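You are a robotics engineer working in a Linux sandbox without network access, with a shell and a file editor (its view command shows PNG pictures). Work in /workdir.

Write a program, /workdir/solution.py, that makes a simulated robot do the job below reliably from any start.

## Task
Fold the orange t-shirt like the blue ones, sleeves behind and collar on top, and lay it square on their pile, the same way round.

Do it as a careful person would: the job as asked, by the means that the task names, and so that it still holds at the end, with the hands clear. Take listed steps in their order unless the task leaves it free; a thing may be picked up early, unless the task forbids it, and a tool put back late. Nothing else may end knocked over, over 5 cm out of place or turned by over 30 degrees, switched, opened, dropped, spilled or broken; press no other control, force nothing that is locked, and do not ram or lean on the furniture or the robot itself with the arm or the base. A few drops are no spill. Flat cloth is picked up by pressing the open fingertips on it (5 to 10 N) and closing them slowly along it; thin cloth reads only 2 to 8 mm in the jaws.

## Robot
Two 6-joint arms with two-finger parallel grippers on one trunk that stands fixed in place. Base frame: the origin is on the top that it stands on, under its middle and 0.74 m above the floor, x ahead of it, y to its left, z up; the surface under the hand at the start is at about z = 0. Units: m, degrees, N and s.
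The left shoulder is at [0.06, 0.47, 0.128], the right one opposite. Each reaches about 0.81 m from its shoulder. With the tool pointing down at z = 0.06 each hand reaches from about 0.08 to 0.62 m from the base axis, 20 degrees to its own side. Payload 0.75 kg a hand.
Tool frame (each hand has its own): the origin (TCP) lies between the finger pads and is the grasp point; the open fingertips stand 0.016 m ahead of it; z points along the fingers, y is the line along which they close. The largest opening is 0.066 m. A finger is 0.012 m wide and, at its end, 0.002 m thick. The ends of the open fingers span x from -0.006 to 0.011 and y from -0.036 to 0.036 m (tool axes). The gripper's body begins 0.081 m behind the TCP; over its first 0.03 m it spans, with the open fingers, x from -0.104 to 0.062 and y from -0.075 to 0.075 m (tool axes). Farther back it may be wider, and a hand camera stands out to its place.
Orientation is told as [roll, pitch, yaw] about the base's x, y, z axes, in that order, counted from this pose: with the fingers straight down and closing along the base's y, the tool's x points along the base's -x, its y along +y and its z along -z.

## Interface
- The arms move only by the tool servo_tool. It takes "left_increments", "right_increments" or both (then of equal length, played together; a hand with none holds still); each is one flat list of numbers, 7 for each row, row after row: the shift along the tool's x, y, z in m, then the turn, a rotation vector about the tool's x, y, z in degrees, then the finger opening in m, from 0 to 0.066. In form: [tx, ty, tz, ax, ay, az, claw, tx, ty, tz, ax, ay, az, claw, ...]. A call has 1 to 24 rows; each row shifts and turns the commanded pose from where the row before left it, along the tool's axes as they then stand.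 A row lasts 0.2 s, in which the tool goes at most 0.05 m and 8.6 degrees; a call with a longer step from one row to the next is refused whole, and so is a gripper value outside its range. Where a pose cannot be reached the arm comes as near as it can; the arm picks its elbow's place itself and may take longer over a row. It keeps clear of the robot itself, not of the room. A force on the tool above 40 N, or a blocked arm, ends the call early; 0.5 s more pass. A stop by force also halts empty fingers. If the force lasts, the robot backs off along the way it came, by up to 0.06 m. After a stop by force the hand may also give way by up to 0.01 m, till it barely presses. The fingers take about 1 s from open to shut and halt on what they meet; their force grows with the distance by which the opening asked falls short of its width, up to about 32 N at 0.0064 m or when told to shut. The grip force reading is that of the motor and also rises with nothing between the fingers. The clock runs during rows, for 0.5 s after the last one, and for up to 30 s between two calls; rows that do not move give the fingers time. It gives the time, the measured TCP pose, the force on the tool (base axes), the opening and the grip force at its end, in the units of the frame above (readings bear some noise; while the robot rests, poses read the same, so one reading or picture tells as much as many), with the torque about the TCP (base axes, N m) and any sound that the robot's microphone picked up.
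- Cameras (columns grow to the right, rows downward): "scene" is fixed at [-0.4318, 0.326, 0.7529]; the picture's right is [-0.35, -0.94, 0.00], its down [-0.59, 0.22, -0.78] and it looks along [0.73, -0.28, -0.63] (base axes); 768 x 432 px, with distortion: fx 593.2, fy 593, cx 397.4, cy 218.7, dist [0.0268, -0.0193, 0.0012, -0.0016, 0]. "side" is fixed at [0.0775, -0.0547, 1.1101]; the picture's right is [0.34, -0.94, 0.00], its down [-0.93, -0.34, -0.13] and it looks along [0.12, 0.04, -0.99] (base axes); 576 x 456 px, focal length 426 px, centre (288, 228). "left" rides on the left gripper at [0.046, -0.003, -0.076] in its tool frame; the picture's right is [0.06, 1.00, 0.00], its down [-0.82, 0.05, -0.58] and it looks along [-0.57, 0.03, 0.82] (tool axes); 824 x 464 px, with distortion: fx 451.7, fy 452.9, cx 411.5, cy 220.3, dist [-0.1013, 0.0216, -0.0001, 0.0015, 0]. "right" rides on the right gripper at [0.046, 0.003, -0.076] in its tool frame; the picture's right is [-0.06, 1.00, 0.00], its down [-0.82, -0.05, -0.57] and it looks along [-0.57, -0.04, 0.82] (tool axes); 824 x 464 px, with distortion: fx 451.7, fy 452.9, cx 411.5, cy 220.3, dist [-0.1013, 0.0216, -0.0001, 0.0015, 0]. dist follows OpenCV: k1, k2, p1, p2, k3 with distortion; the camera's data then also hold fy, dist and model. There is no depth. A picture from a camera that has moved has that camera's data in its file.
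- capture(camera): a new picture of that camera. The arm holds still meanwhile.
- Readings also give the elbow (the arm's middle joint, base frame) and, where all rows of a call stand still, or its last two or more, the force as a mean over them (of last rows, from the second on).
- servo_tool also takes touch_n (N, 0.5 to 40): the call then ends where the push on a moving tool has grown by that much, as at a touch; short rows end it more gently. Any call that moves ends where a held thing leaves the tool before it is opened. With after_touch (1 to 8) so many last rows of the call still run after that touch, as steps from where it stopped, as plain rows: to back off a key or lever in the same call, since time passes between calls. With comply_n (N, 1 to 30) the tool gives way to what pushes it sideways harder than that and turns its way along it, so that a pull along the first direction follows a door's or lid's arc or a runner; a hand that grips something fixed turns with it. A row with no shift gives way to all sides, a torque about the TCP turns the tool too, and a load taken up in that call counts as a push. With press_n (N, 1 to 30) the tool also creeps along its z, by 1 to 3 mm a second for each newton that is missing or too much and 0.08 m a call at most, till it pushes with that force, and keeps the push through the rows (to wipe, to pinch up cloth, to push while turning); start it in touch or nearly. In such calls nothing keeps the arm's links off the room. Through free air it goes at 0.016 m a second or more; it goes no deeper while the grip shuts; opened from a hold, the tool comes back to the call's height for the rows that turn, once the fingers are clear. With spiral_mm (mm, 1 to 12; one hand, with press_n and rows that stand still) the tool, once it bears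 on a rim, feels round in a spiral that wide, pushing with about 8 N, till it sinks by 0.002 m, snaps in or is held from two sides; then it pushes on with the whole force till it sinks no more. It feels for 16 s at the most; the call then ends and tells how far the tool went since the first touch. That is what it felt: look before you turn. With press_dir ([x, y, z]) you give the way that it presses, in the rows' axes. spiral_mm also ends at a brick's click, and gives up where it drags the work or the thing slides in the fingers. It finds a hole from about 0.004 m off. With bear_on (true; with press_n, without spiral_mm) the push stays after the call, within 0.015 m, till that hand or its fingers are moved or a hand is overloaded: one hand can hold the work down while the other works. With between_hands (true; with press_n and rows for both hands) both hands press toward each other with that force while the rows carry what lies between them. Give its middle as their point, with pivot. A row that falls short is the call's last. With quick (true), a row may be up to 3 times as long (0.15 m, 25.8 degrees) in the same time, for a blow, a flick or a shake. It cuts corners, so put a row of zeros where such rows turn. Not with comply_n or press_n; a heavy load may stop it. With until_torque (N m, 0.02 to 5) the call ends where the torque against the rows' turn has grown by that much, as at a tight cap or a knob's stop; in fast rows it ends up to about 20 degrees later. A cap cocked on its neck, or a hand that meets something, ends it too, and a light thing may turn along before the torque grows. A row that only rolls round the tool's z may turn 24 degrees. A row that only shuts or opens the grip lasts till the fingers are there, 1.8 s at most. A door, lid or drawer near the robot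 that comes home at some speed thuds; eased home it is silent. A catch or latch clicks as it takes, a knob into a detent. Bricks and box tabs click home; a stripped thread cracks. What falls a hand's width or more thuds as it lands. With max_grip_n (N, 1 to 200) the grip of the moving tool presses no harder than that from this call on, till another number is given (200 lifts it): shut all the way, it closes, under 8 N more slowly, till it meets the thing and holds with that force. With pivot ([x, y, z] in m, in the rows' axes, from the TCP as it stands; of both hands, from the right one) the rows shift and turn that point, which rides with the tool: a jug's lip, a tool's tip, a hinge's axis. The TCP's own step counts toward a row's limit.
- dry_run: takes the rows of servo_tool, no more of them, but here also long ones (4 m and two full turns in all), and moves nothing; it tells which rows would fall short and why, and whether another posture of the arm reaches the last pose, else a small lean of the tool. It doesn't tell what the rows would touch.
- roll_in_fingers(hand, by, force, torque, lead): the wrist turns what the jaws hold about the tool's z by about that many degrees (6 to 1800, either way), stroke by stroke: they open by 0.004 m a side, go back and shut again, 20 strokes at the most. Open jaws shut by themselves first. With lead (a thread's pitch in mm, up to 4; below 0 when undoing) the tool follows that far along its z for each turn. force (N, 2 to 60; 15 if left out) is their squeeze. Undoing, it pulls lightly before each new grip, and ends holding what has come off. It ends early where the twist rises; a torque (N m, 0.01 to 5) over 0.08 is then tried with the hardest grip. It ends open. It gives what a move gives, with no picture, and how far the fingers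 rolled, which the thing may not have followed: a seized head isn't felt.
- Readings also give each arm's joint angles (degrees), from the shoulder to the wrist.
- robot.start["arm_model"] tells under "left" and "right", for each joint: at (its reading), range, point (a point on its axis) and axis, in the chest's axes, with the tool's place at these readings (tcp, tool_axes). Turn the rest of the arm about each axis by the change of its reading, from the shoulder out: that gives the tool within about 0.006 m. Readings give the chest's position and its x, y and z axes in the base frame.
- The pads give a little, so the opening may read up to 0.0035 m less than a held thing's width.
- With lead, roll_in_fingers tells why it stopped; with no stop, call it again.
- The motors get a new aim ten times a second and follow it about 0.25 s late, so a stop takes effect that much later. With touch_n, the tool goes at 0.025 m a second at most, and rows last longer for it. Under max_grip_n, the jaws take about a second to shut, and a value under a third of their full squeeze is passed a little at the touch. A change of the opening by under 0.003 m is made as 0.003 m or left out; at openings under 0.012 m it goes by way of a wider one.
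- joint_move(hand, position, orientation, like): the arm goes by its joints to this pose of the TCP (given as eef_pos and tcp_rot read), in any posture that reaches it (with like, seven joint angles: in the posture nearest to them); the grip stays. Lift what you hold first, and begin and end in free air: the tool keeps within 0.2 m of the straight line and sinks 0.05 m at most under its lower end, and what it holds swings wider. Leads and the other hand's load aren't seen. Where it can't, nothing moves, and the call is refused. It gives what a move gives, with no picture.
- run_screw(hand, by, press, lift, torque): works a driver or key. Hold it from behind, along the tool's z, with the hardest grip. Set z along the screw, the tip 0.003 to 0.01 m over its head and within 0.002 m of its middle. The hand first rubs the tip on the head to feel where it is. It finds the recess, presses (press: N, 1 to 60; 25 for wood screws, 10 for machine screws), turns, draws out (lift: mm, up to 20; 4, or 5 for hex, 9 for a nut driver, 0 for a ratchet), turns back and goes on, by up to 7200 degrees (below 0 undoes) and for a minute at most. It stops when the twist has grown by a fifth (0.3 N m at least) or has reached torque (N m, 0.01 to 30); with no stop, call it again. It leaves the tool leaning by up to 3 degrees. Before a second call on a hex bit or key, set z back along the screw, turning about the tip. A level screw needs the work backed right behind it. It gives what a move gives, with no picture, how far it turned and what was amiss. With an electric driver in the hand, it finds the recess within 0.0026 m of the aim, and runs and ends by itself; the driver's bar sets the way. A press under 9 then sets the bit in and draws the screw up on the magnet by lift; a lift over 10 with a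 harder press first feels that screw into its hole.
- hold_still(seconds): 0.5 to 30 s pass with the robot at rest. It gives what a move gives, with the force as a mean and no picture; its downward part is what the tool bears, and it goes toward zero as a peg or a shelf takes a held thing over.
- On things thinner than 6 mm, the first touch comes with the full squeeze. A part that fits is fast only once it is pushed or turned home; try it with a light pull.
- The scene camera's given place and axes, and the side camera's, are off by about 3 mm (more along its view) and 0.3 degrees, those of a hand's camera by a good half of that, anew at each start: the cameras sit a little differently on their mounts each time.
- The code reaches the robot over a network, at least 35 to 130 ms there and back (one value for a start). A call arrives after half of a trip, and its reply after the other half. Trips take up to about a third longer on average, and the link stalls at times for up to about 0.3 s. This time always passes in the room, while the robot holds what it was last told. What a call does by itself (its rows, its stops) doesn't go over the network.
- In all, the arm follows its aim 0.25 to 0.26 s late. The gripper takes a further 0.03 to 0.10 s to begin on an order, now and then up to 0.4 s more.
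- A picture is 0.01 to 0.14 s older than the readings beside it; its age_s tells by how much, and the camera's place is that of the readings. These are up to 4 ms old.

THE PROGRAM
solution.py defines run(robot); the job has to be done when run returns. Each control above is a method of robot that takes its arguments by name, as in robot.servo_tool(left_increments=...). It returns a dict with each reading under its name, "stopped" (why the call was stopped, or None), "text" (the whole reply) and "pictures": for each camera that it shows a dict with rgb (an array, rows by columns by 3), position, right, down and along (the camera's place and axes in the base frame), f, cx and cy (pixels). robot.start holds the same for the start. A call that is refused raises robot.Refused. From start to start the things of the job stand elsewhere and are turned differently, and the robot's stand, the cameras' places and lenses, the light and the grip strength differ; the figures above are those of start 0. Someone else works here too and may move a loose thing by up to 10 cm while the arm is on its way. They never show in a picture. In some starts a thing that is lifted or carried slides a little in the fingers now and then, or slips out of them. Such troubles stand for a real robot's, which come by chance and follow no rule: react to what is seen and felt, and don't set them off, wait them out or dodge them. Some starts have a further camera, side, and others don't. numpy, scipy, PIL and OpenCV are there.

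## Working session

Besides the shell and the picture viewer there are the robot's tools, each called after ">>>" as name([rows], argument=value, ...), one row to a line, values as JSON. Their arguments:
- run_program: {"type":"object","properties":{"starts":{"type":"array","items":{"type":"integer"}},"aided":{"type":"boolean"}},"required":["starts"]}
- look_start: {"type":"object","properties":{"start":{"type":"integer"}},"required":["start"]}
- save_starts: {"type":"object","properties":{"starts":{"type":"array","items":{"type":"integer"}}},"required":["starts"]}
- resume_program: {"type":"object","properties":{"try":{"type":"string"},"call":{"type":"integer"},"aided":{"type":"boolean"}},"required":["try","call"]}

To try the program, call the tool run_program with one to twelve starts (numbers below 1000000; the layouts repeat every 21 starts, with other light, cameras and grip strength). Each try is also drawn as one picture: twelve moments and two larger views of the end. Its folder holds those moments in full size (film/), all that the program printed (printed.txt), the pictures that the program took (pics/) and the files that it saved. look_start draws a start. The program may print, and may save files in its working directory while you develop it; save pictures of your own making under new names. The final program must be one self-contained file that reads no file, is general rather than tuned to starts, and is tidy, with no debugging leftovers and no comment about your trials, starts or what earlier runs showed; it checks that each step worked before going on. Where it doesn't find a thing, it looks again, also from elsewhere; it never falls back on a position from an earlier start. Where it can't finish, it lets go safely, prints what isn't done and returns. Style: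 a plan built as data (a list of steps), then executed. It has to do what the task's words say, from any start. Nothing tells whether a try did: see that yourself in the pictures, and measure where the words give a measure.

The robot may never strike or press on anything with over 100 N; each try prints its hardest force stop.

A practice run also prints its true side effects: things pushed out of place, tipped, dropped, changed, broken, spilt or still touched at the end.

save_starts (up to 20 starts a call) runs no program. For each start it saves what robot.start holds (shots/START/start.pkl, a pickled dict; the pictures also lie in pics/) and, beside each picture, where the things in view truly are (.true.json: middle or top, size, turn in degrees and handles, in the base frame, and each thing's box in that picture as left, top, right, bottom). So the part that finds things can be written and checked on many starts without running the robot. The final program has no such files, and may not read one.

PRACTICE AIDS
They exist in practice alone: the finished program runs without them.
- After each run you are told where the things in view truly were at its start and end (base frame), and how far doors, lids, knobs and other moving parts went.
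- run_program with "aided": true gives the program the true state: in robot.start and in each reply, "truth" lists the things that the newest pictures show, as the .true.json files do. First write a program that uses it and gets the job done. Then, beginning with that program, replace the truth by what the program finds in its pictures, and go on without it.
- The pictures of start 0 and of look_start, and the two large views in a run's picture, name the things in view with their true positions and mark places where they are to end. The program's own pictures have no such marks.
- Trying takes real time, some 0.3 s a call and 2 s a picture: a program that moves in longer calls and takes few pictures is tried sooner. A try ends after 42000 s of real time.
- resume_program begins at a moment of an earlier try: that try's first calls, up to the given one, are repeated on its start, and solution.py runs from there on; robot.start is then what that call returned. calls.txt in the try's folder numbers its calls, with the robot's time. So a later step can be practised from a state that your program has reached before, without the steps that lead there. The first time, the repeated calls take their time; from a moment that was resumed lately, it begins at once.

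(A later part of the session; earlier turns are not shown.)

View /workdir/view/a.png

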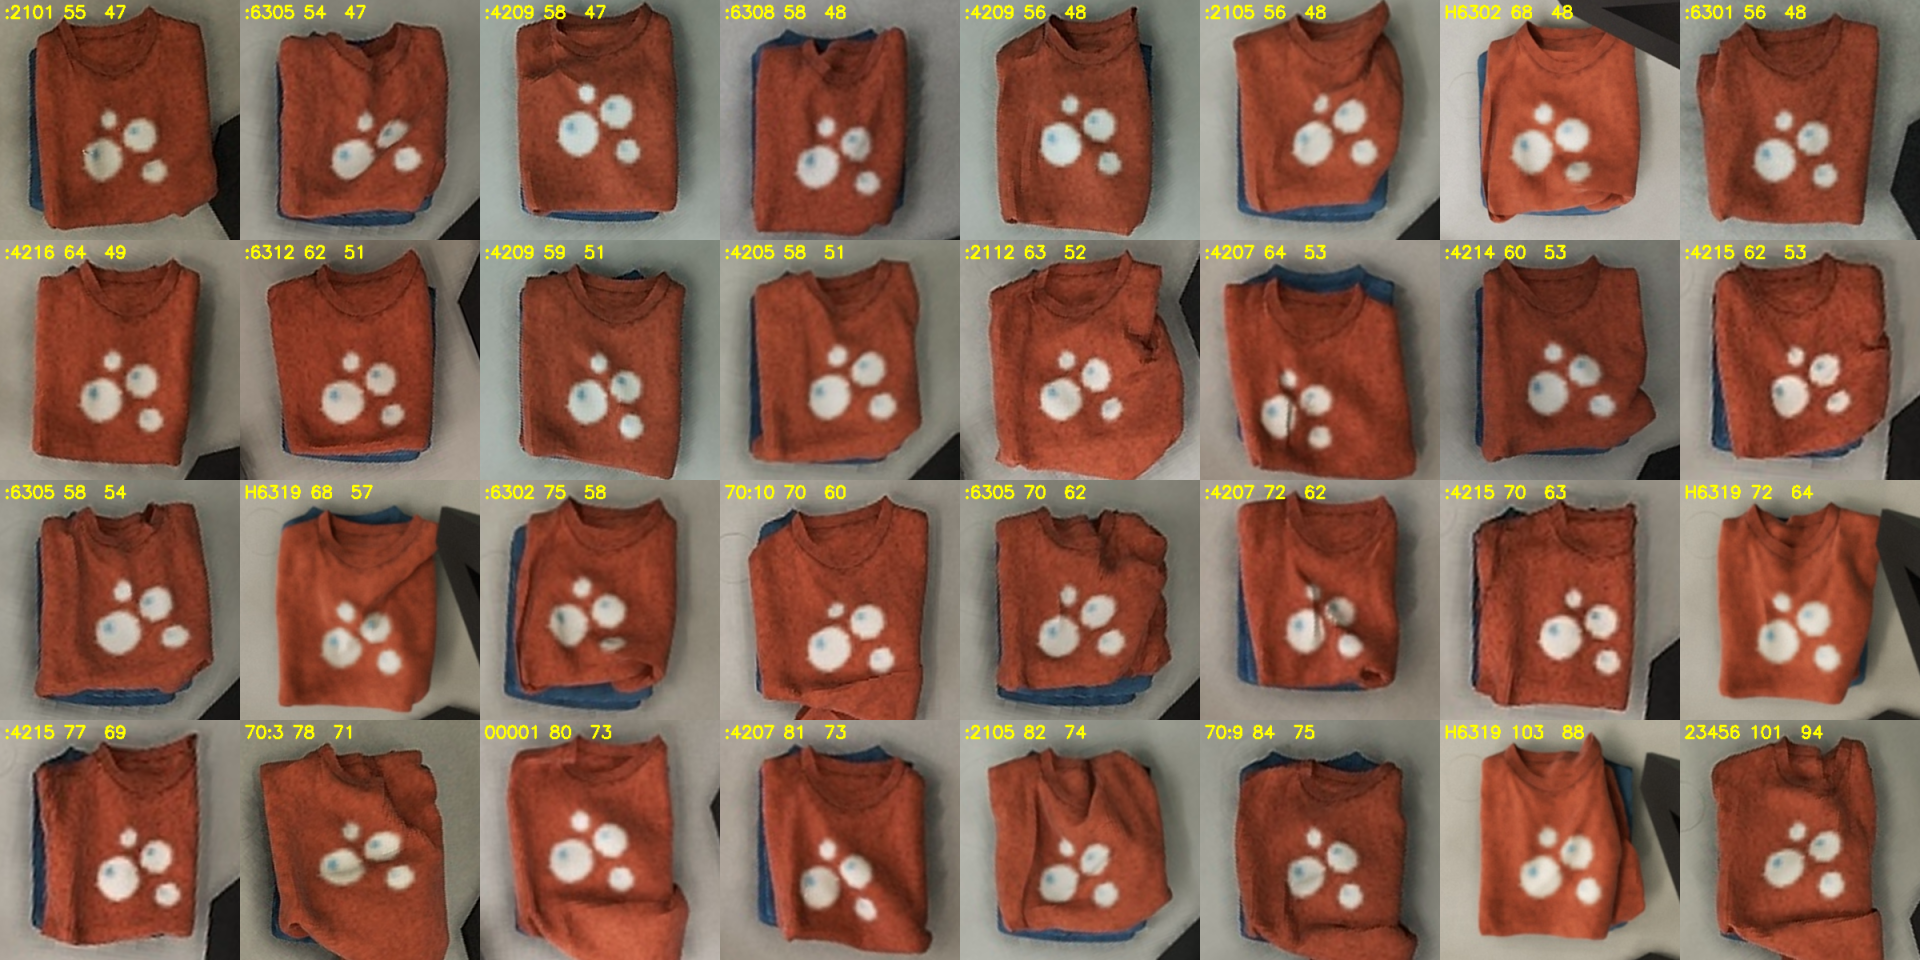

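```bash
cd /workdir; ls; wc -l src/*.py; grep -n "smooth\|gaussian_gradient\|plain" src/*.py | head -40
```

```text
__pycache__
dev
log.txt
pics
runs
shots
solution.py
src
src_036
src_037
src_038
src_051
src_059
src_061
src_069
src_070
src_072
src_073
src_080
src_083
start0
view
  171 src/a_head.py
  253 src/b_see.py
  400 src/c_arms.py
  499 src/d_job.py
 1323 total
src/b_see.py:130:        smooth = ndimage.gaussian_filter(self.mask.astype(float), 1) > 0.5
src/b_see.py:131:        contours = cv2.findContours(smooth.astype(np.uint8), cv2.RETR_EXTERNAL, cv2.CHAIN_APPROX_NONE)[0]
src/b_see.py:242:        plain = ndimage.binary_erosion(orange > 0.9, iterations=4) & cloth & ~collar
src/b_see.py:252:            "is not smooth": np.percentile(ndimage.gaussian_gradient_magnitude(shade, 1.2)[plain], 95) / 0.068,
```

```bash
cd /workdir; cat src/d_job.py
```

```text
# ---------------------------------------------------------------- looking

class Job:
    """What is known of the shirt and the pile, and what has been done so far."""

    def __init__(self, robot):
        self.arms = Arms(robot)
        self.cameras = [name for name in ("side", "scene") if name in robot.start["pictures"]]
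        self.shirt = self.pile = self.package = None
        self.pile_from_above = False    # whether the side camera shows all of the pile
        self.pile_in_view = None        # the pile in a hand's picture, where it doesn't
        self.taken = []      # the steps begun since the last fresh beginning
        self.left_at = {}    # where the last finished step left which part of the shirt
        self.draws = 0       # times drawn out in a row
        self.missed = []     # places where a pinch caught nothing
        self.aim_off = 0     # how far off the aim on the pile has turned out to be
        self.collar_off = 0  # how far left of its aim the collar has come to lie
        self.lower = 0       # how much lower the way over the pile has to run for the right width

    def look(self):
        self.package = None
        self.arms.park()
        fixed = {name: self.arms.picture(name) for name in self.cameras}
        if "package" in self.left_at:
            self.look_at_shirt(fixed, PACKAGE_TOP)
            self.look_at_package(fixed)
        else:
            self.look_at_shirt(fixed, 0.005)
            self.look_at_pile(fixed)
        self.arms.park()

    def look_at_shirt(self, fixed, z):
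        """Map the shirt from above; the hands' cameras fill in what the fixed one can't see."""
        maps = {name: picture.read(picture.orange, GRID, z) for name, picture in fixed.items()}
        seen, viewed = maps.get("side", np.zeros(CELLS)), np.zeros(CELLS, bool)
        for _ in range(5):
            known = filled(seen, maps["scene"])
            shirt = largest(known > 0.5)
            if area(shirt) < 0.008:
                shirt = abs(GRID - self.left_at.get("package", WORK_MIDDLE)) < 0.3
            blind = GRID[largest(grown(shirt, 0.012) & unseen(seen) & ~viewed)]
            if len(blind) < 100:
                break
            place = blind[np.argmin(abs(blind - blind.mean()))]
            picture = self.arms.view(place)
            picture.align(known, z)
            seen = filled(seen, picture.read(picture.orange, GRID, z))
            viewed |= abs(GRID - place) < 0.06
        self.shirt = Shirt(filled(seen, maps["scene"]))

    def look_at_pile(self, fixed):
        self.pile_from_above = False
        for name, picture in fixed.items():
            pile = find_pile(picture)
            if pile:
                self.pile = pile
                self.pile_from_above = name == "side" and picture.covers(pile(1.25 * PILE_OUTLINE), PACKAGE_TOP)
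                return
        for place in PILE_SEARCH:
            self.pile = self.pile or find_pile(self.arms.view(place))
        if not self.pile:
            raise Trouble("the blue pile is not in sight")

    def look_at_package(self, fixed):
        """Compare the shirt with the pile from where the pile was measured."""
        if self.pile_from_above:
            self.package = Package(fixed["side"], self.pile)
        else:
            self.arms.park()
            picture, (origin, axis) = self.arms.view(self.pile.origin), self.pile_in_view
            origin += pile_shift(picture, self.pile_in_view, origin, 0.15)
            self.package = Package(picture, Frame(origin, axis))

    def survey_pile(self):
        """Measure the pile's far corners from close above, where it matters little that a hand's camera aims off."""
        for _ in range(3):
            corners = self.pile(FAR_CORNERS)
            shifts = [pile_shift(self.arms.view(corner, CLOSE_UP), self.pile, corner, 0.05) for corner in corners]
            right, left = corners + shifts
            axis = -1j * unit(left - right)
            self.pile = Frame((left + right) / 2 - FAR_CORNERS.mean() * axis, axis)
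            if max(map(abs, shifts)) < 0.022 and abs(abs(left - right) - PILE_WIDTH) < 0.02:
                break
        self.arms.park()
        self.pile_in_view = find_pile(self.arms.view(self.pile.origin))
        self.arms.park()
        if not self.pile_in_view:
            self.pile = None
            raise Trouble("the blue pile is not where it was seen")

    def pinch(self, choices):
        return self.arms.pinch(self.shirt, choices, self.pile)


# ---------------------------------------------------------------- how the shirt lies
# Each of these gives what its step needs to know, or None where the shirt doesn't lie that way.

def uncrossed(left, right):
    return abs(line_direction(left - right) - 90) < 124


def tips(job):
    """Points of the outline, those farthest from where the shirt was last held first."""
    shirt = job.shirt
    score = abs(shirt.outline - job.left_at.get("held", shirt.places.mean()))
    for place in job.missed:
        score[abs(shirt.outline - place) < 0.04] -= 0.1
    found = []
    for _ in range(8):
        found.append(shirt.corner(score))
        score[abs(shirt.outline - found[-1]) < 0.04] = -1
    return found


def long_ends(job):
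    """The two ends of a shirt that was drawn out long enough for them to be corners."""
    low = tips(job)[0]
    held = job.shirt.corner(abs(job.shirt.outline - low))
    return [(low, held)] if job.draws and abs(held - low) > 0.45 - 0.03 * job.draws else None


def diagonals(job):
    """Each end of an open hem with the sleeve across from it; first the pair that ends face up."""
    shirt = job.shirt
    misfit, frame = shirt.best_match(HEM)
    hem = [shirt.nearest(shirt.extreme(frame, 135 * side) - 0.055j * side * frame.axis) for side in (1, -1)]
    sleeves = [shirt.inside(shirt.extreme(frame, 50 * side), 0.012) for side in (1, -1)]
    found = [ends for ends in ((hem[0], sleeves[1]), (sleeves[0], hem[1]))
             if abs(ends[0] - ends[1]) > 0.32 and uncrossed(*ends)]
    if area(shirt.white) > PRINT_AREA / 7:
        found.reverse()
    return found if found and misfit < 0.0139 and area(shirt.mask) > 0.082 and not job.draws else None


def open_sides(job):
    """Shoulders whose sleeve lies open, each with the hem's corner below it."""
    shirt, found = job.shirt, []
    for mirror, order in ((np.asarray, 1), (np.conj, -1)):
        misfit, frame = shirt.best_match(mirror(SLEEVE)[::order])
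        corner, shoulder = shirt.extreme(frame, angle(mirror(heading(150)))), frame(mirror(SHOULDER_PINCH))
        if misfit < 0.0082 and 0.24 < abs(corner - shoulder) < 0.42 and uncrossed(corner, shoulder):
            found.append((misfit, shirt.inside(corner), shoulder))
    return [side[1:] for side in sorted(found)] if found and "held" in job.left_at and not job.draws else None


def along_shoulder(shirt, outline, run):
    """The place to pinch a shoulder, so far along the outline from the neck's middle (left is positive)."""
    return shirt.inside(outline[round(run / OUTLINE_STEP)], 0.019)


def chest(job):
    """The outline from the neck on of a shirt that was laid flat, the neck's frame, and whether it is face up."""
    shirt = job.shirt
    outline, misfit = shirt.neck(job.left_at.get("neck", np.inf))
    left, right = (along_shoulder(shirt, outline, run) for run in (SHOULDER_RUN, -SHOULDER_RUN))
    frame = Frame(outline[0], -1j * unit(left - right))
    face_up = area(abs(shirt.white - frame(PRINT)) < 0.08) > PRINT_AREA / 7
    print_fits = shirt.print is None or abs(shirt.print - frame(PRINT)) < 0.068
    return (outline, frame, face_up) if print_fits and misfit < (0.008 if face_up else 0.0055) else (None, None, None)


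def side_to_turn(job):
    """The far side of a shirt that lies across, face down."""
    outline, frame, face_up = chest(job)
    if outline is None or face_up:
        return None
    side = job.shirt.inside(job.shirt.extreme(frame, 150)), along_shoulder(job.shirt, outline, SLEEVE_RUN)
    return [side] if 0.24 < abs(side[0] - side[1]) < 0.42 and uncrossed(*side) else None


def sleeve_reach(shirt, frame, side):
    """How far out the shirt reaches at its left (1) or right (-1) sleeve; the frame is at the print."""
    own = frame.own(shirt.places)
    return max(max(side * span(own, along=along)) for along in (0, 0.02, 0.04))


def shoulders(job):
    """The left and right shoulder of a shirt that lies flat, face up, and whether they are taken at their ends.

    A sleeve that is caught in its shoulder, and a hem that is folded behind, fall out of a grip beside the collar.
    """
    shirt = job.shirt
    outline, frame, face_up = chest(job)
    if not face_up or "shoulders" in job.left_at and area(shirt.mask) < 0.09:
        return None
    at_print = Frame(frame(PRINT.real), frame.axis)
    least = max({"side": HALF_WIDTH, "shoulders": SLEEVE_OUT, "crease": np.inf}.get(part, 0) for part in job.left_at)
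    caught = [sleeve_reach(shirt, at_print, side) < least for side in (1, -1)]
    both = [along_shoulder(shirt, outline, run) for run in np.where(caught, COLLAR_RUN, SHOULDER_RUN) * [1, -1]]
    return (both, not any(caught)) if abs(both[0] - both[1]) > 0.12 and uncrossed(*both) else None


def spread_frame(job):
    """The frame, at the print, of a shirt spread face up with its collar far; and its half width."""
    shirt = job.shirt
    if shirt.print is None:
        return None
    frame, stations = Frame(shirt.print, 1), np.arange(-0.22, -0.095, 0.01)
    for _ in range(3):
        own = frame.own(shirt.places)
        sides = np.array([span(own, along=along) for along in stations])
        slope, offset = np.polyfit(stations, sides.mean(1), 1)
        frame = Frame(frame(1j * offset), frame.axis * unit(1 + 1j * slope))
    own, half_widths = frame.own(shirt.places), np.diff(sides)[:, 0] / 2
    ends = np.array([span(own, across=across) for across in (-0.06, 0.06)])
    hem = np.array([span(own, across=across)[0] for across in (-FOLD_LINE, FOLD_LINE)])
    checks = [abs(angle(frame.axis)) < 30,
              abs(half_widths - HALF_WIDTH).max() < 0.022,
              np.median(half_widths) > HALF_WIDTH,
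              -0.015 < frame.own(shirt.print).imag < 0.013,    # or the front has slid round towards the back
              (abs(ends - [-0.26, 0.13]) < [0.032, 0.052]).all(),    # a rolled shoulder falls open as it hangs
              hem.max() < -0.245,
              min(sleeve_reach(shirt, frame, side) for side in (1, -1)) > SLEEVE_OUT]
    return (frame, np.median(half_widths)) if all(checks) else None


def halved_frame(job):
    """The frame, at the crease, of a shirt with its hem folded behind; its length; and how far left its neck is."""
    shirt = job.shirt
    if shirt.print is None or "crease" not in job.left_at:
        return None
    frame, stations = Frame(shirt.print, FOLD_PLACE.axis), np.arange(-0.09, 0.091, 0.01)
    for _ in range(3):
        own = frame.own(shirt.places)
        slope, offset = np.polyfit(stations, [span(own, across=across)[0] for across in stations], 1)
        frame = Frame(frame(offset), frame.axis * unit(1 - 1j * slope))
    own = frame.own(shirt.places)
    sides = np.median([span(own, along=along) for along in (0.02, 0.025, 0.03)], 0)
    middle = (sides.mean() - PRINT.imag) / 2
    length = np.mean([span(own, across=middle + across)[1] for across in (-0.055, 0.055)])
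    neck = notch(own, middle)
    checks = [abs(angle(frame.axis / FOLD_PLACE.axis)) < 25,
              abs(neck) < 0.029,
              abs(sides - middle - [-HALF_WIDTH, HALF_WIDTH]).max() < 0.04,
              abs(frame.own(shirt.print).real - HALF_LINE) < 0.03,
              -0.019 < length - PILE_LENGTH < 0.024]
    return (Frame(frame(1j * middle), frame.axis), length, neck) if all(checks) else None


def package_shoulders(job):
    """The places beside the collar of a shirt that lies face up on the pile, clear of the pile's edges."""
    if not job.package or job.package.offset is None:
        return None
    own = job.package.places
    sides = np.clip(span(own, along=0.06)[::-1] + [-0.034, 0.034], -0.062, 0.062)
    ends = np.clip([span(own, across=across)[1] - 0.028 for across in sides], 0.04, 0.085)
    return job.pile(ends + 1j * sides) if sides[0] - sides[1] > 0.09 else None


# ---------------------------------------------------------------- the steps
# Each is given what the look found, and returns where it has left which part of the shirt.

def pair(left, right, middle, direction, opening=0.036):
    """Pinches for both hands on a line that will be carried to a middle and a direction."""
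    grips = {}
    for hand, place, side in zip(HANDS, (left, right), (0.14, -0.14)):
        swing = angle((middle + side * heading(direction) - SHOULDER[hand]) / (place - SHOULDER[hand]))
        grips[hand] = Grip(place, left - right, opening, spin=direction - line_direction(left - right) - swing)
    return grips


def trail(arms, hand):
    """Hang the shirt from one hand and lay it out long."""
    over = HANG_PLACE[hand]
    arms.move({hand: [shifted(arms.sent[hand], [0, 0, 0.16]), pose_at((over + WORK_MIDDLE) / 2, 0.36, 20),
                      pose_at(over, 0.54, 40)]}, rest=1)
    arms.check_hold([hand])
    arms.move({hand: [pose_at(over + share * (TRAIL_END - over), z, 38)
                      for share, z in ((0.03, 0.48), (0.55, 0.27), (1, 0.03))]})
    arms.release([hand], 0.035)
    return {"held": TRAIL_END}


def lay_flat(job, hold, start, end, drop, direction=90, landing=LANDING):
    """Hang the shirt, which reaches `drop` below the hands, and lay it down from start to end."""
    way = unit(end - start)
    hold.go((hold.middle, hold.direction, max(hold.height, 0.14)), (start + 0.09 * way, direction, drop + 0.05), rest=1)
    hold.go((start, direction, drop + 0.01), *((end + on * way, direction, *rest) for on, *rest in landing))
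    job.arms.release(HANDS, 0.03)
    return {"held": end}


def draw_out(job, tips):
    own = job.pile.own(job.shirt.places)
    on_pile = job.shirt.places[(abs(own.real) < 0.07) & (abs(own.imag) < 0.05)]
    if area(on_pile) > 0.004:
        place = on_pile[np.argmin(abs(on_pile - job.pile(0.05 + 0.04j)))]
        choices = [{hand: Grip(place, job.pile.axis, 0.04, z=PILE_TOP + 0.025)} for hand in reversed(HANDS)]
    else:
        choices = [{hand: Grip(job.shirt.inside(tip), job.shirt.inside(tip) - tip, 0.04)}
                   for hand in HANDS for tip in tips]
    job.taken.clear()
    job.missed.append(tips[0])
    hand, = job.pinch(choices)
    job.missed.clear()
    return trail(job.arms, hand)


def open_by_ends(job, choices):
    start, end = 0.14 + 0.12j, 0.465 + 0.195j
    hold = Hold(job.arms, job.pinch(pair(*map(job.shirt.inside, ends), start, 105) for ends in choices))
    hold.length = 0.32
    return lay_flat(job, hold, start, end, 0.34, 105)


def lay_across(job, sides):
    """Lay the shirt with its collar to the right, where either hand reaches either shoulder.

    It is drawn towards the robot, so that the held sleeve, which may land on top, is the right one.
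    """
    aside = np.clip(job.pile(PILE_OUTLINE).imag.max() + 0.06, 0, 0.06)
    start, end = 0.53 + (0.17 + 0.75 * aside) * 1j, 0.2 + 0.175j + aside * (0.5 + 1j)
    hold = Hold(job.arms, job.pinch(pair(*side, end, 86) for side in sides))
    hold.length = max(hold.length, 0.32)
    return {**lay_flat(job, hold, start, end, 0.35, 86), "side": end, "neck": end + 0.11 - 0.225j}


def lay_lengthwise(job, hold, landing):
    start, end = 0.115 + 0.18j, 0.485 + 0.18j
    return {**lay_flat(job, hold, start, end, 0.38, 90, landing), "neck": end + landing[-1][0] + 0.05}


def spread(job, found):
    both, by_ends = found
    grips = pair(*both, WORK_MIDDLE, 90, 0.034 if by_ends else 0.03)
    hold = Hold(job.arms, job.pinch([grips, dict(reversed(grips.items()))]))
    hold.length = np.clip(0.26, hold.length + 0.02, hold.length + (0.04 if by_ends else 0.025))
    left_at = lay_lengthwise(job, hold, COLLAR_LANDING)
    return {**left_at, "shoulders": left_at["held"]} if by_ends else left_at


def take_back(job, shoulders):
    """Lift a poorly laid shirt off the pile, so that it falls open."""
    grips = {hand: Grip(place, (shoulders[0] - shoulders[1]) * side, 0.036, 30, z=PILE_TOP + 0.015)
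             for hand, place, side in zip(HANDS, shoulders, (-1, 1))}
    hold = Hold(job.arms, job.pinch([grips]))
    job.taken.clear()
    job.left_at = {}
    hold.length += 0.02
    hold.go((hold.middle, hold.direction, 0.14), (WORK_MIDDLE - 0.15j, 90, 0.36))
    return lay_lengthwise(job, hold, BACKWARD_LANDING)


def fold_hem_behind(job, found):
    """Hang the shirt over its middle line and lay it down with the hem half underneath."""
    frame, half_width = found
    pile = FOLD_PLACE.own(job.pile(PILE_OUTLINE))
    place = Frame(FOLD_PLACE(np.clip(pile.real.max() + 0.06, 0, 0.018)), FOLD_PLACE.axis)
    direction = angle(place.axis) + 90
    sides = frame(-HALF_LINE + (half_width - 0.018) * np.array([1j, -1j]))
    hold = Hold(job.arms, job.pinch([pair(*sides, place.origin, direction, 0.034)]))
    hold.length += 0.02
    hold.go((hold.middle, hold.direction, 0.12), (place(0.255), direction, 0.25), rest=1)
    hold.go((place(0.25), direction, 0.208), (place(0.06), direction, 0.058, -15, -20),
            (place(0.005), direction, 0.017, -25, -40), step=0.035)
    job.arms.release(HANDS, 0.02)
    return {"crease": place.origin, "neck": place(PILE_LENGTH - 0.01)}


def lay_on_pile(job, found):
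    """Hang the shirt from its left fold line and lay it on the pile so that both sides turn under."""
    frame, length, neck = found
    if not job.pile_from_above:
        job.survey_pile()
    shift = np.clip(neck + job.collar_off, -0.025, 0.022)
    crease_end, collar_end = 0.02, 0.155
    left, right = frame(np.array([collar_end, crease_end]) + 1j * (FOLD_LINE + shift * np.array([0.75, 0.35])))
    grips = {"left": Grip(left, left - right, 0.05, -19, FOUR_LAYERS),
             "right": Grip(right, left - right, 0.052, 27, FOUR_LAYERS)}
    hold = Hold(job.arms, job.pinch([grips]), floor=PILE_TOP + 0.02)
    hold.length += 0.018
    target = Frame(job.pile((crease_end + collar_end - length) / 2 - job.aim_off), job.pile.axis)
    way = zigzag(target, hold.length, job.lower)
    over, direction, z = way[0][:3]
    hold.go((hold.middle - 0.06j * frame.axis, hold.direction, 0.2),
            (max(over.real, CLEAR_OF_TRUNK) + 1j * over.imag, direction, z), rest=1)
    hold.trim()
    job.left_at = {"package": job.pile.origin}
    hold.go(*way, step=0.03)
    job.arms.release(HANDS)
    return {**job.left_at, "laying": target.origin}


def zigzag(target, length, lower):
    """Waypoints over the pile, with as long a drag as the left arm's reach allows."""
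    def furthest(along):
        across = np.arange(-0.2, 0.1, 0.002)
        return across[np.argmax(abs(target(along + length / 2 + 1j * across) - SHOULDER["left"]) < 0.8)]

    share = np.interp(furthest(0), [LONG_DRAG[:, 1].min(), SHORT_DRAG[:, 1].min()], [1, 0])
    way = []
    for along, left, right, z, left_roll, right_roll, rise in SHORT_DRAG + share * (LONG_DRAG - SHORT_DRAG):
        left = max(left, furthest(along))
        tip = target(along + length / 2 + 1j * left)
        direction = angle(target.axis) + np.degrees(np.arcsin(min((left - right) / length, 0.55)))
        half = length / 2 * heading(direction)
        left_roll *= np.clip((0.74 - abs(tip - SHOULDER["left"])) / 0.14, 0, 1)
        right_roll += 25 * np.clip((0.145 - abs(tip - 2 * half - TRUNK)) / 0.03, 0, 1)
        z -= np.interp(z, [0.05, 0.13], [0, lower])
        way.append((tip - half, direction, PILE_TOP + z, left_roll, right_roll, rise))
    return way


# ---------------------------------------------------------------- the plan

# After each look the last step is taken whose `find` gives something and that has tries left.
Step = namedtuple("Step", "name find act tries")
PLAN = [
    Step("draw the shirt out", tips, draw_out, 1),
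    Step("open it by its ends", long_ends, open_by_ends, 2),
    Step("lay it across by a shoulder", open_sides, lay_across, 2),
    Step("open it by hem and sleeve", diagonals, open_by_ends, 2),
    Step("turn it over", side_to_turn, lay_across, 2),
    Step("spread it face up", shoulders, spread, 5),
    Step("fold the hem behind", spread_frame, fold_hem_behind, 3),
    Step("lay it on the pile with the sleeves behind", halved_frame, lay_on_pile, 3),
    Step("take it back off the pile", package_shoulders, take_back, 2),
]
MOST_STEPS, STEPS_TO_REDO = 70, 13


def take_next_step(job):
    for step in reversed(PLAN):
        found = step.find(job) if job.taken.count(step) < step.tries else None
        if found is None:
            continue
        print(step.name)
        job.taken.append(step)
        try:
            job.left_at = step.act(job, found)
        except OutOfReach as trouble:
            print(f"  {trouble}")
            continue
        job.draws = job.draws + 1 if step is PLAN[0] else 0
        return


def put_down(job):
    """Lay the shirt out long with a hand that still holds it up."""
    arms = job.arms
    carrier = [hand for hand in HANDS if arms.holds(hand) and arms.sent[hand][2] > 0.06][:1]
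    others = [hand for hand in HANDS if hand not in carrier and not arms.is_parked(hand)]
    if others:
        arms.release(others, 0.035)
        arms.park(others)
    if carrier:
        job.left_at = {}
        job.left_at, job.draws = trail(arms, *carrier), 1


def let_go(job):
    """Put down whatever the hands still hold, and take them clear, one by one if need be."""
    arms = job.arms
    for move in [lambda: put_down(job)] + [lambda hand=hand: arms.park([hand]) for hand in 2 * HANDS]:
        try:
            move()
        except (Trouble, arms.robot.Refused) as trouble:
            print(f"  while letting go: {trouble}")


def learn(job):
    """Correct the next laying by how the last one has come out."""
    package = job.package
    if job.left_at.pop("laying", None) is not None and package.offset is not None and abs(package.too_wide) < 0.04:
        off = job.aim_off + 0.7 * package.offset
        job.aim_off = unit(off) * min(abs(off), 0.025)
        job.collar_off = np.clip(job.collar_off + 0.6 * package.collar, -0.018, 0.018)
        job.lower = np.clip(job.lower + 0.7 * package.too_wide, -0.012, 0.018)


def allowance(steps_left):
    """How much of its limits a laying may use up and stay: the more, the fewer steps are left to better it."""
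    return np.interp(steps_left, [STEPS_TO_REDO, MOST_STEPS - STEPS_TO_REDO], [1.2, 0.85], left=np.inf)


def faults(job, allowed):
    shares = job.package.faults if job.package else {"is not folded and on the pile": np.inf}
    return ", ".join(fault for fault, share in shares.items() if share > allowed)


def run(robot):
    job = Job(robot)
    for steps_left in range(MOST_STEPS, -1, -1):
        try:
            job.look()
            to_better = job.package and faults(job, allowance(steps_left))
            if not steps_left or job.package and not to_better:
                break
            if to_better:
                print(f"  the shirt {to_better}")
                learn(job)
            take_next_step(job)
        except (Trouble, robot.Refused) as trouble:
            print(f"  {trouble}")
            let_go(job)
    undone = faults(job, 1)
    print(f"Not done: the shirt {undone}." if undone else "The shirt lies folded on the pile.")
```

```bash
cd /workdir; cat src/a_head.py; sed -n 195,253p src/b_see.py; cat dev/ed.py
```

```text
"""Fold the orange t-shirt and lay it on the pile of blue ones.

The heap is drawn out long and opened by its ends until the neck shows.  The
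shirt is then spread face up by its shoulders, hung over its middle line and laid
down with the hem behind, and at last laid on the pile in a sideways zigzag that
turns both sleeves under.  A look from above comes before every step, and the
step is chosen by what it shows.

Units are metres and degrees; places on the table are complex numbers x + iy.
"""
from collections import namedtuple
from contextlib import suppress

import cv2
import numpy as np
from scipy import ndimage
from scipy.optimize import minimize
from scipy.spatial.distance import cdist
from scipy.spatial.transform import Rotation

HANDS = ("left", "right")
TRUNK = 0j
SHOULDER = {"left": 0.06 + 0.47j, "right": 0.06 - 0.47j}
SHOULDER_Z, UPPER_ARM, FOREARM, WRIST_TO_TIP = 0.128, 0.306, 0.3, 0.216
TCP_TO_TIP = np.array([0.0025, 0.0, 0.016])
CAMERA_TO_TIP = np.array([-0.0435, 0.0, 0.092])
CAMERA_DOWN = np.array([36, -17, 160])    # the tilt, lean and spin at which a hand's camera looks down
TOOL_DOWN = Rotation.from_euler("y", 180, degrees=True)
WIDE_OPEN, FOUR_LAYERS, EMPTY = 0.066, 0.0037, 0.0009    # finger openings
SAG = 0.02          # how far a hand sinks for each metre that it reaches out
SPIN_LIMIT = 160
FAR_LIMIT = 0.57    # the hands' bodies stay short of this x
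CLEAR_OF_TRUNK = 0.21    # the x at which both hands pass the trunk
WORK_MIDDLE = 0.31 + 0.15j

# The shirt, as lengths towards the collar + i * lengths to the left of the neck's middle.
HALF_WIDTH, SLEEVE_OUT = 0.147, 0.165
PRINT = -0.145 + 0.005j
NECK = np.array([-0.032 - 0.098j, -0.052j, -0.010 - 0.028j, -0.013, -0.010 + 0.028j,
                 0.052j, -0.032 + 0.098j])
SLEEVE = np.array([-0.010 + 0.028j, 0.052j, -0.05 + 0.135j, -0.125 + 0.228j, -0.2 + 0.165j])
HEM = np.array([0.1 + 0.149j, 0.149j, -0.149j, 0.1 - 0.149j])    # from the hem's middle
SHOULDER_PINCH = -0.081 + 0.143j
COLLAR_RUN, SHOULDER_RUN, SLEEVE_RUN = 0.088, 0.15, 0.175    # along the outline from the neck's middle

# A folded shirt, from its middle.
PILE_LENGTH, PILE_WIDTH, PILE_TOP = 0.229, 0.189, 0.042
PILE_SIDE = np.array([0.102, 0.105 + 0.028j, 0.1145 + 0.052j, 0.092 + 0.0945j,
                      -0.108 + 0.0945j, -0.1145 + 0.088j])
PILE_OUTLINE = np.r_[PILE_SIDE, PILE_SIDE[::-1].conj(), PILE_SIDE[0]]
FAR_CORNERS = np.array([PILE_SIDE[3].conj(), PILE_SIDE[3]])
PACKAGE_TOP = PILE_TOP + 0.012    # where the outline of the orange shirt lies when it is on the pile
PRINT_AREA = 0.0041


class Trouble(Exception):
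    """A step did not go as it should."""


class OutOfReach(Trouble):
    """A step cannot be begun as the shirt lies; nothing has moved."""


# ---------------------------------------------------------------- plane geometry

def heading(degrees):
    return np.exp(1j * np.radians(degrees))


def angle(direction):
    return np.angle(direction, deg=True)


def unit(direction):
    return direction / (abs(direction) + 1e-12)


def wrap(degrees):
    return (degrees + 180) % 360 - 180


def raised(places, z):
    """Places on the table as points at the height z."""
    places = np.asarray(places)
    return np.stack([places.real, places.imag, np.broadcast_to(z, places.shape)], -1)


def below(points):
    points = np.asarray(points)
    return points[..., 0] + 1j * points[..., 1]


def spaced(line, step):
    """Points at even steps along a polyline."""
    run = np.r_[0, np.cumsum(abs(np.diff(line)))]
    return np.interp(np.arange(0, run[-1], step), run, line)


class Frame(namedtuple("Frame", "origin axis")):
    """A shirt's own coordinates: towards the collar + i * to the left."""

    def __call__(self, own):
        return self.origin + self.axis * own

    def own(self, places):
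        return (places - self.origin) / self.axis


def span(own, along=None, across=None):
    """Least and greatest coordinate of the points on a line across or along the shirt."""
    if across is None:
        line = own.imag[abs(own.real - along) < 0.003]
    else:
        line = own.real[abs(own.imag - across) < 0.003]
    return np.array([line.min(), line.max()]) if len(line) else np.zeros(2)


def beyond_pile(own):
    """How far points in the pile's frame lie outside its edges."""
    return np.maximum(abs(own.real) - PILE_LENGTH / 2, abs(own.imag) - PILE_WIDTH / 2)


def notch(own, middle):
    """How far to the left of a middle the shirt's upper edge dips between the tips of its collar."""
    across = np.arange(-0.11, 0.11, 0.002)
    edge = [span(own, across=middle + station)[1] for station in across]
    necks, halves = np.mgrid[-0.05:0.051:0.002, 0.036:0.057:0.002].reshape(2, -1, 1)
    tips, between = (np.interp(necks + halves * shares, across, edge).mean(1)
                     for shares in ([-1, 1], np.linspace(-0.5, 0.5, 11)))
    return necks.item(np.argmax(tips - between))


# ---------------------------------------------------------------- places and ways of the fold

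HANG_PLACE = {"left": 0.16 + 0.31j, "right": 0.2 + 0.14j}
TRAIL_END = 0.5 - 0.06j

# Distances past the end of a laying, heights, and the hands' rolls that keep the collar from turning under.
LANDING = ((-0.08, 0.085), (0, 0.02))
COLLAR_LANDING = ((-0.08, 0.085, -30, -20), (0, 0.02, -42, -28))
BACKWARD_LANDING = ((-0.06, 0.1, 0, -20), (0.005, 0.052, -14, -28), (-0.03, 0.018, -14, -25))

PILE_SEARCH = (0.2 - 0.2j, 0.35 - 0.3j, 0.35 - 0.05j)
PILE_CLEARANCE = 0.025    # kept by a hand that pinches beside the pile
CLOSE_UP = PILE_TOP + 0.14    # a hand camera's height for a close look at the pile
FOLD_PLACE = Frame(0.228 + 0.088j, heading(45))    # the crease of the halved shirt
HALF_LINE = 0.069    # from the print's middle down to the crease
FOLD_LINE = 0.102    # from the shirt's middle line out to where it is hung for the side folds

# The hands' way over the pile: towards the collar, the left and the right hand to the left of the
# pile's middle, height over the pile, the left and the right hand's roll, and the right hand's rise.
SHORT_DRAG = np.array([[0.005, 0.095, 0.09, 0.315, 0, 0, 0],
                       [-0.002, 0.035, 0.035, 0.277, 0, 0, 0],
                       [-0.009, -0.03, -0.03, 0.256, 0, 0, 0],
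                       [-0.012, -0.03, -0.085, 0.212, 0, 0, 0],
                       [-0.01, -0.03, -0.108, 0.138, 0, 0, 0.013],
                       [-0.008, -0.03, -0.083, 0.113, 0, 0, 0.017],
                       [-0.006, 0, -0.02, 0.09, -15, 0, 0.017],
                       [-0.003, 0.045, 0.042, 0.05, -35, -5, 0.008],
                       [0.002, 0.075, 0.083, 0.022, -45, -10, 0]])
LONG_DRAG = np.array([[0.006, 0.1, 0.085, 0.305, 0, 0, 0],
                      [0.001, 0.04, 0.04, 0.262, 0, 0, 0],
                      [-0.004, -0.035, -0.035, 0.237, 0, 0, 0],
                      [-0.002, -0.095, -0.108, 0.182, 0, 0, 0],
                      [0, -0.1, -0.14, 0.135, 0, 0, 0],
                      [0.002, -0.082, -0.103, 0.135, 0, 0, 0],
                      [0.002, -0.026, -0.035, 0.118, 0, 0, 0],
                      [0.003, 0.04, 0.042, 0.066, -35, -5, 0],
                      [0.004, 0.069, 0.078, 0.022, -45, -10, 0]])


             for x in steps for y in steps for t in turns]
    pose = np.array(min(poses, key=lambda pose: misfit(pose, 0.015)))
    for blur in (0.012, 0.005):
        pose = minimize(misfit, pose, (blur,), "Nelder-Mead",
                        options={"initial_simplex": pose + blur * np.eye(4, 3), "xatol": 3e-4}).x
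    frame, found = edges(pose, 0.008)
    return frame, np.mean(found > 0.4)


def find_pile(picture):
    """The frame of the blue pile in a picture, or None."""
    blue = largest(picture.read(picture.blue, GRID, PILE_TOP) > 0.5)
    if area(blue) < 0.01:
        return None
    frame, confirmed = fit_pile(picture, Frame(GRID[blue].mean(), 1), 0.06, 50)
    return frame if confirmed > 0.33 else None


def pile_shift(picture, pile, place, radius):
    """How far the pile's edges around a place lie off its frame in a hand's picture."""
    own = pile.own(GRID)
    collar_end = np.interp(abs(own.imag), PILE_SIDE[:4].imag, PILE_SIDE[:4].real)
    inside = (abs(own.imag) < PILE_WIDTH / 2) & (own.real > -PILE_LENGTH / 2) & (own.real < collar_end)
    return picture.shift_of(picture.blue, 2.0 * inside - 1, place, PILE_TOP - 0.004, radius)[0]


class Package:
    """The shirt on the pile: how far off it lies, and its faults, each as a share of what is allowed."""

    def __init__(self, picture, pile):
        steps = np.arange(-0.2, 0.2, CELL)
        own = steps[:, None] + 1j * steps
        orange, blue, shade = (picture.read(layer, pile(own), PACKAGE_TOP)
                               for layer in (picture.orange, picture.blue, picture.shade))
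        cloth, white = cloth_and_print(orange)
        self.offset, self.faults = None, {"does not lie face up on the pile": np.inf}
        if area(white) < PRINT_AREA / 2:
            return
        self.places = places = own[cloth]
        size = np.array([PILE_LENGTH, PILE_WIDTH])
        ends = np.median([span(places, across=across) for across in (-0.06, -0.045, 0.045, 0.06)], 0)
        sides = np.median([span(places, along=along) for along in (-0.08, -0.04, 0, 0.04)], 0)
        edges = np.array([ends, sides]) - size[:, None] * [-0.5, 0.5]
        beyond = beyond_pile(own)
        jut = np.max([ends[0] - places.real, places.real - ends[1], sides[0] - places.imag, places.imag - sides[1]])
        self.collar = notch(places, sides.mean())
        collar = (own.real > 0.035) & (abs(own.imag - sides.mean() - self.collar) < 0.06)
        plain = ndimage.binary_erosion(orange > 0.9, iterations=4) & cloth & ~collar
        self.offset = (places.real.min() + places.real.max()) / 2 + 1j * edges[1, 1]
        self.too_wide = np.ptp(sides) - PILE_WIDTH
        self.faults = {
            "has an edge off the pile's": abs(edges).max() / 0.022,
            "differs from the pile in size": abs([np.ptp(places.real), np.ptp(places.imag)] - size).max() / 0.024,
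            "sticks out": max(jut / 0.017, beyond[cloth].max() / 0.021),
            "is not square": abs(PILE_OUTLINE[:, None] - places).min(1).max() / 0.036,
            "has its collar off the middle": abs(self.collar) / 0.023,
            "has a fold across its print": (1 - area(white) / PRINT_AREA) / 0.11,
            "is not smooth": np.percentile(ndimage.gaussian_gradient_magnitude(shade, 1.2)[plain], 95) / 0.068,
            "lies beside the pile": area((blue > 0.5) & (beyond > 0.025)) / 0.002}
def sub(f,a,b):
    p='/workdir/src/'+f; s=open(p).read(); assert s.count(a)==1,(f,s.count(a),a); open(p,'w').write(s.replace(a,b))
def between(f,a,b,new):
    """replace from a up to (not including) b"""
    p='/workdir/src/'+f; s=open(p).read(); assert s.count(a)==1,(f,a); i=s.index(a); j=s.index(b,i+1); open(p,'w').write(s[:i]+new+s[j:])
```

```bash
cd /workdir; ls runs | tail -20; ls dev | tr '\n' ' '; for d in runs/083_*; do echo $d $(grep -c -v '^ ' $d/printed.txt) "$(tail -1 $d/printed.txt)"; done
```

```text
080_start6312
080_start6317
080_start6318
080_start6319
080_start6320
080_start6321
082_start6312
083_start8400
083_start8401
083_start8402
083_start8403
083_start8404
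083_start8405
083_start8406
083_start8407
083_start8408
083_start8409
083_start8410
083_start8411
085_start8400
build.py e10.py e11.py e14.py e15.py e16.py e18.py e20.py e22.py e23.py e24.py e29.py e30.py e31.py e32.py e33.py e34.py e35.py e36.py e37.py e38.py e39.py e40.py e50.py e51.py e8.py e9.py ed.py fake.py fake2.py fake3.py film.py gv.py hang.py hb.py hv.py hv2.py lib0.py lib1.py lib2.py lib3.py lib4.py lib5.py lib6.py log.txt logwrap.py looks.py lv.py lz.py mont.py noside.py pack.py piles.py pk.py rb.py rs.py sheet.py short.py sleeves.pkl story.py story2.py strip.py sum.sh sv.py t1.py t10.py t11.py t12.py t13.py t14.py t15.py t16.py t17.py t18.py t19.py t2.py t20.py t21.py t22.py t23.py t24.py t25.py t26.py t27.py t28.py t29.py t3.py t30.py t31.py t32.py t33.py t34.py t35.py t36.py t37.py t38.py t39.py t4.py t40.py t41.py t42.py t43.py t44.py t45.py t46.py t47.py t48.py t49.py t5.py t50.py t51.py t52.py t6.py t60.py t61.py t62.py t63.py t64.py t65.py t66.py t67.py t68.py t69.py t7.py t70.py t71.py t72.py t73.py t74.py t75.py t8.py t9.py tail.py ub.py util.py vb.py vb2.py vs.py vv.py vz.py zb.py zc.py zh.py zhang.py zlog.py zoom.py zp.py zq.py zr.py zs.sh zt.py zv.py runs/083_start8400 45 The shirt lies folded on the pile.
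runs/083_start8401 44 The shirt lies folded on the pile.
runs/083_start8402 29 The shirt lies folded on the pile.
runs/083_start8403 9 The shirt lies folded on the pile.
runs/083_start8404 48 Not done: the shirt differs from the pile in size, is not smooth.
runs/083_start8405 67 Not done: the shirt is not smooth.
runs/083_start8406 7 The shirt lies folded on the pile.
runs/083_start8407 27 The shirt lies folded on the pile.
runs/083_start8408 66 The shirt lies folded on the pile.
runs/083_start8409 17 The shirt lies folded on the pile.
runs/083_start8410 8 The shirt lies folded on the pile.
runs/083_start8411 30 The shirt lies folded on the pile.
```

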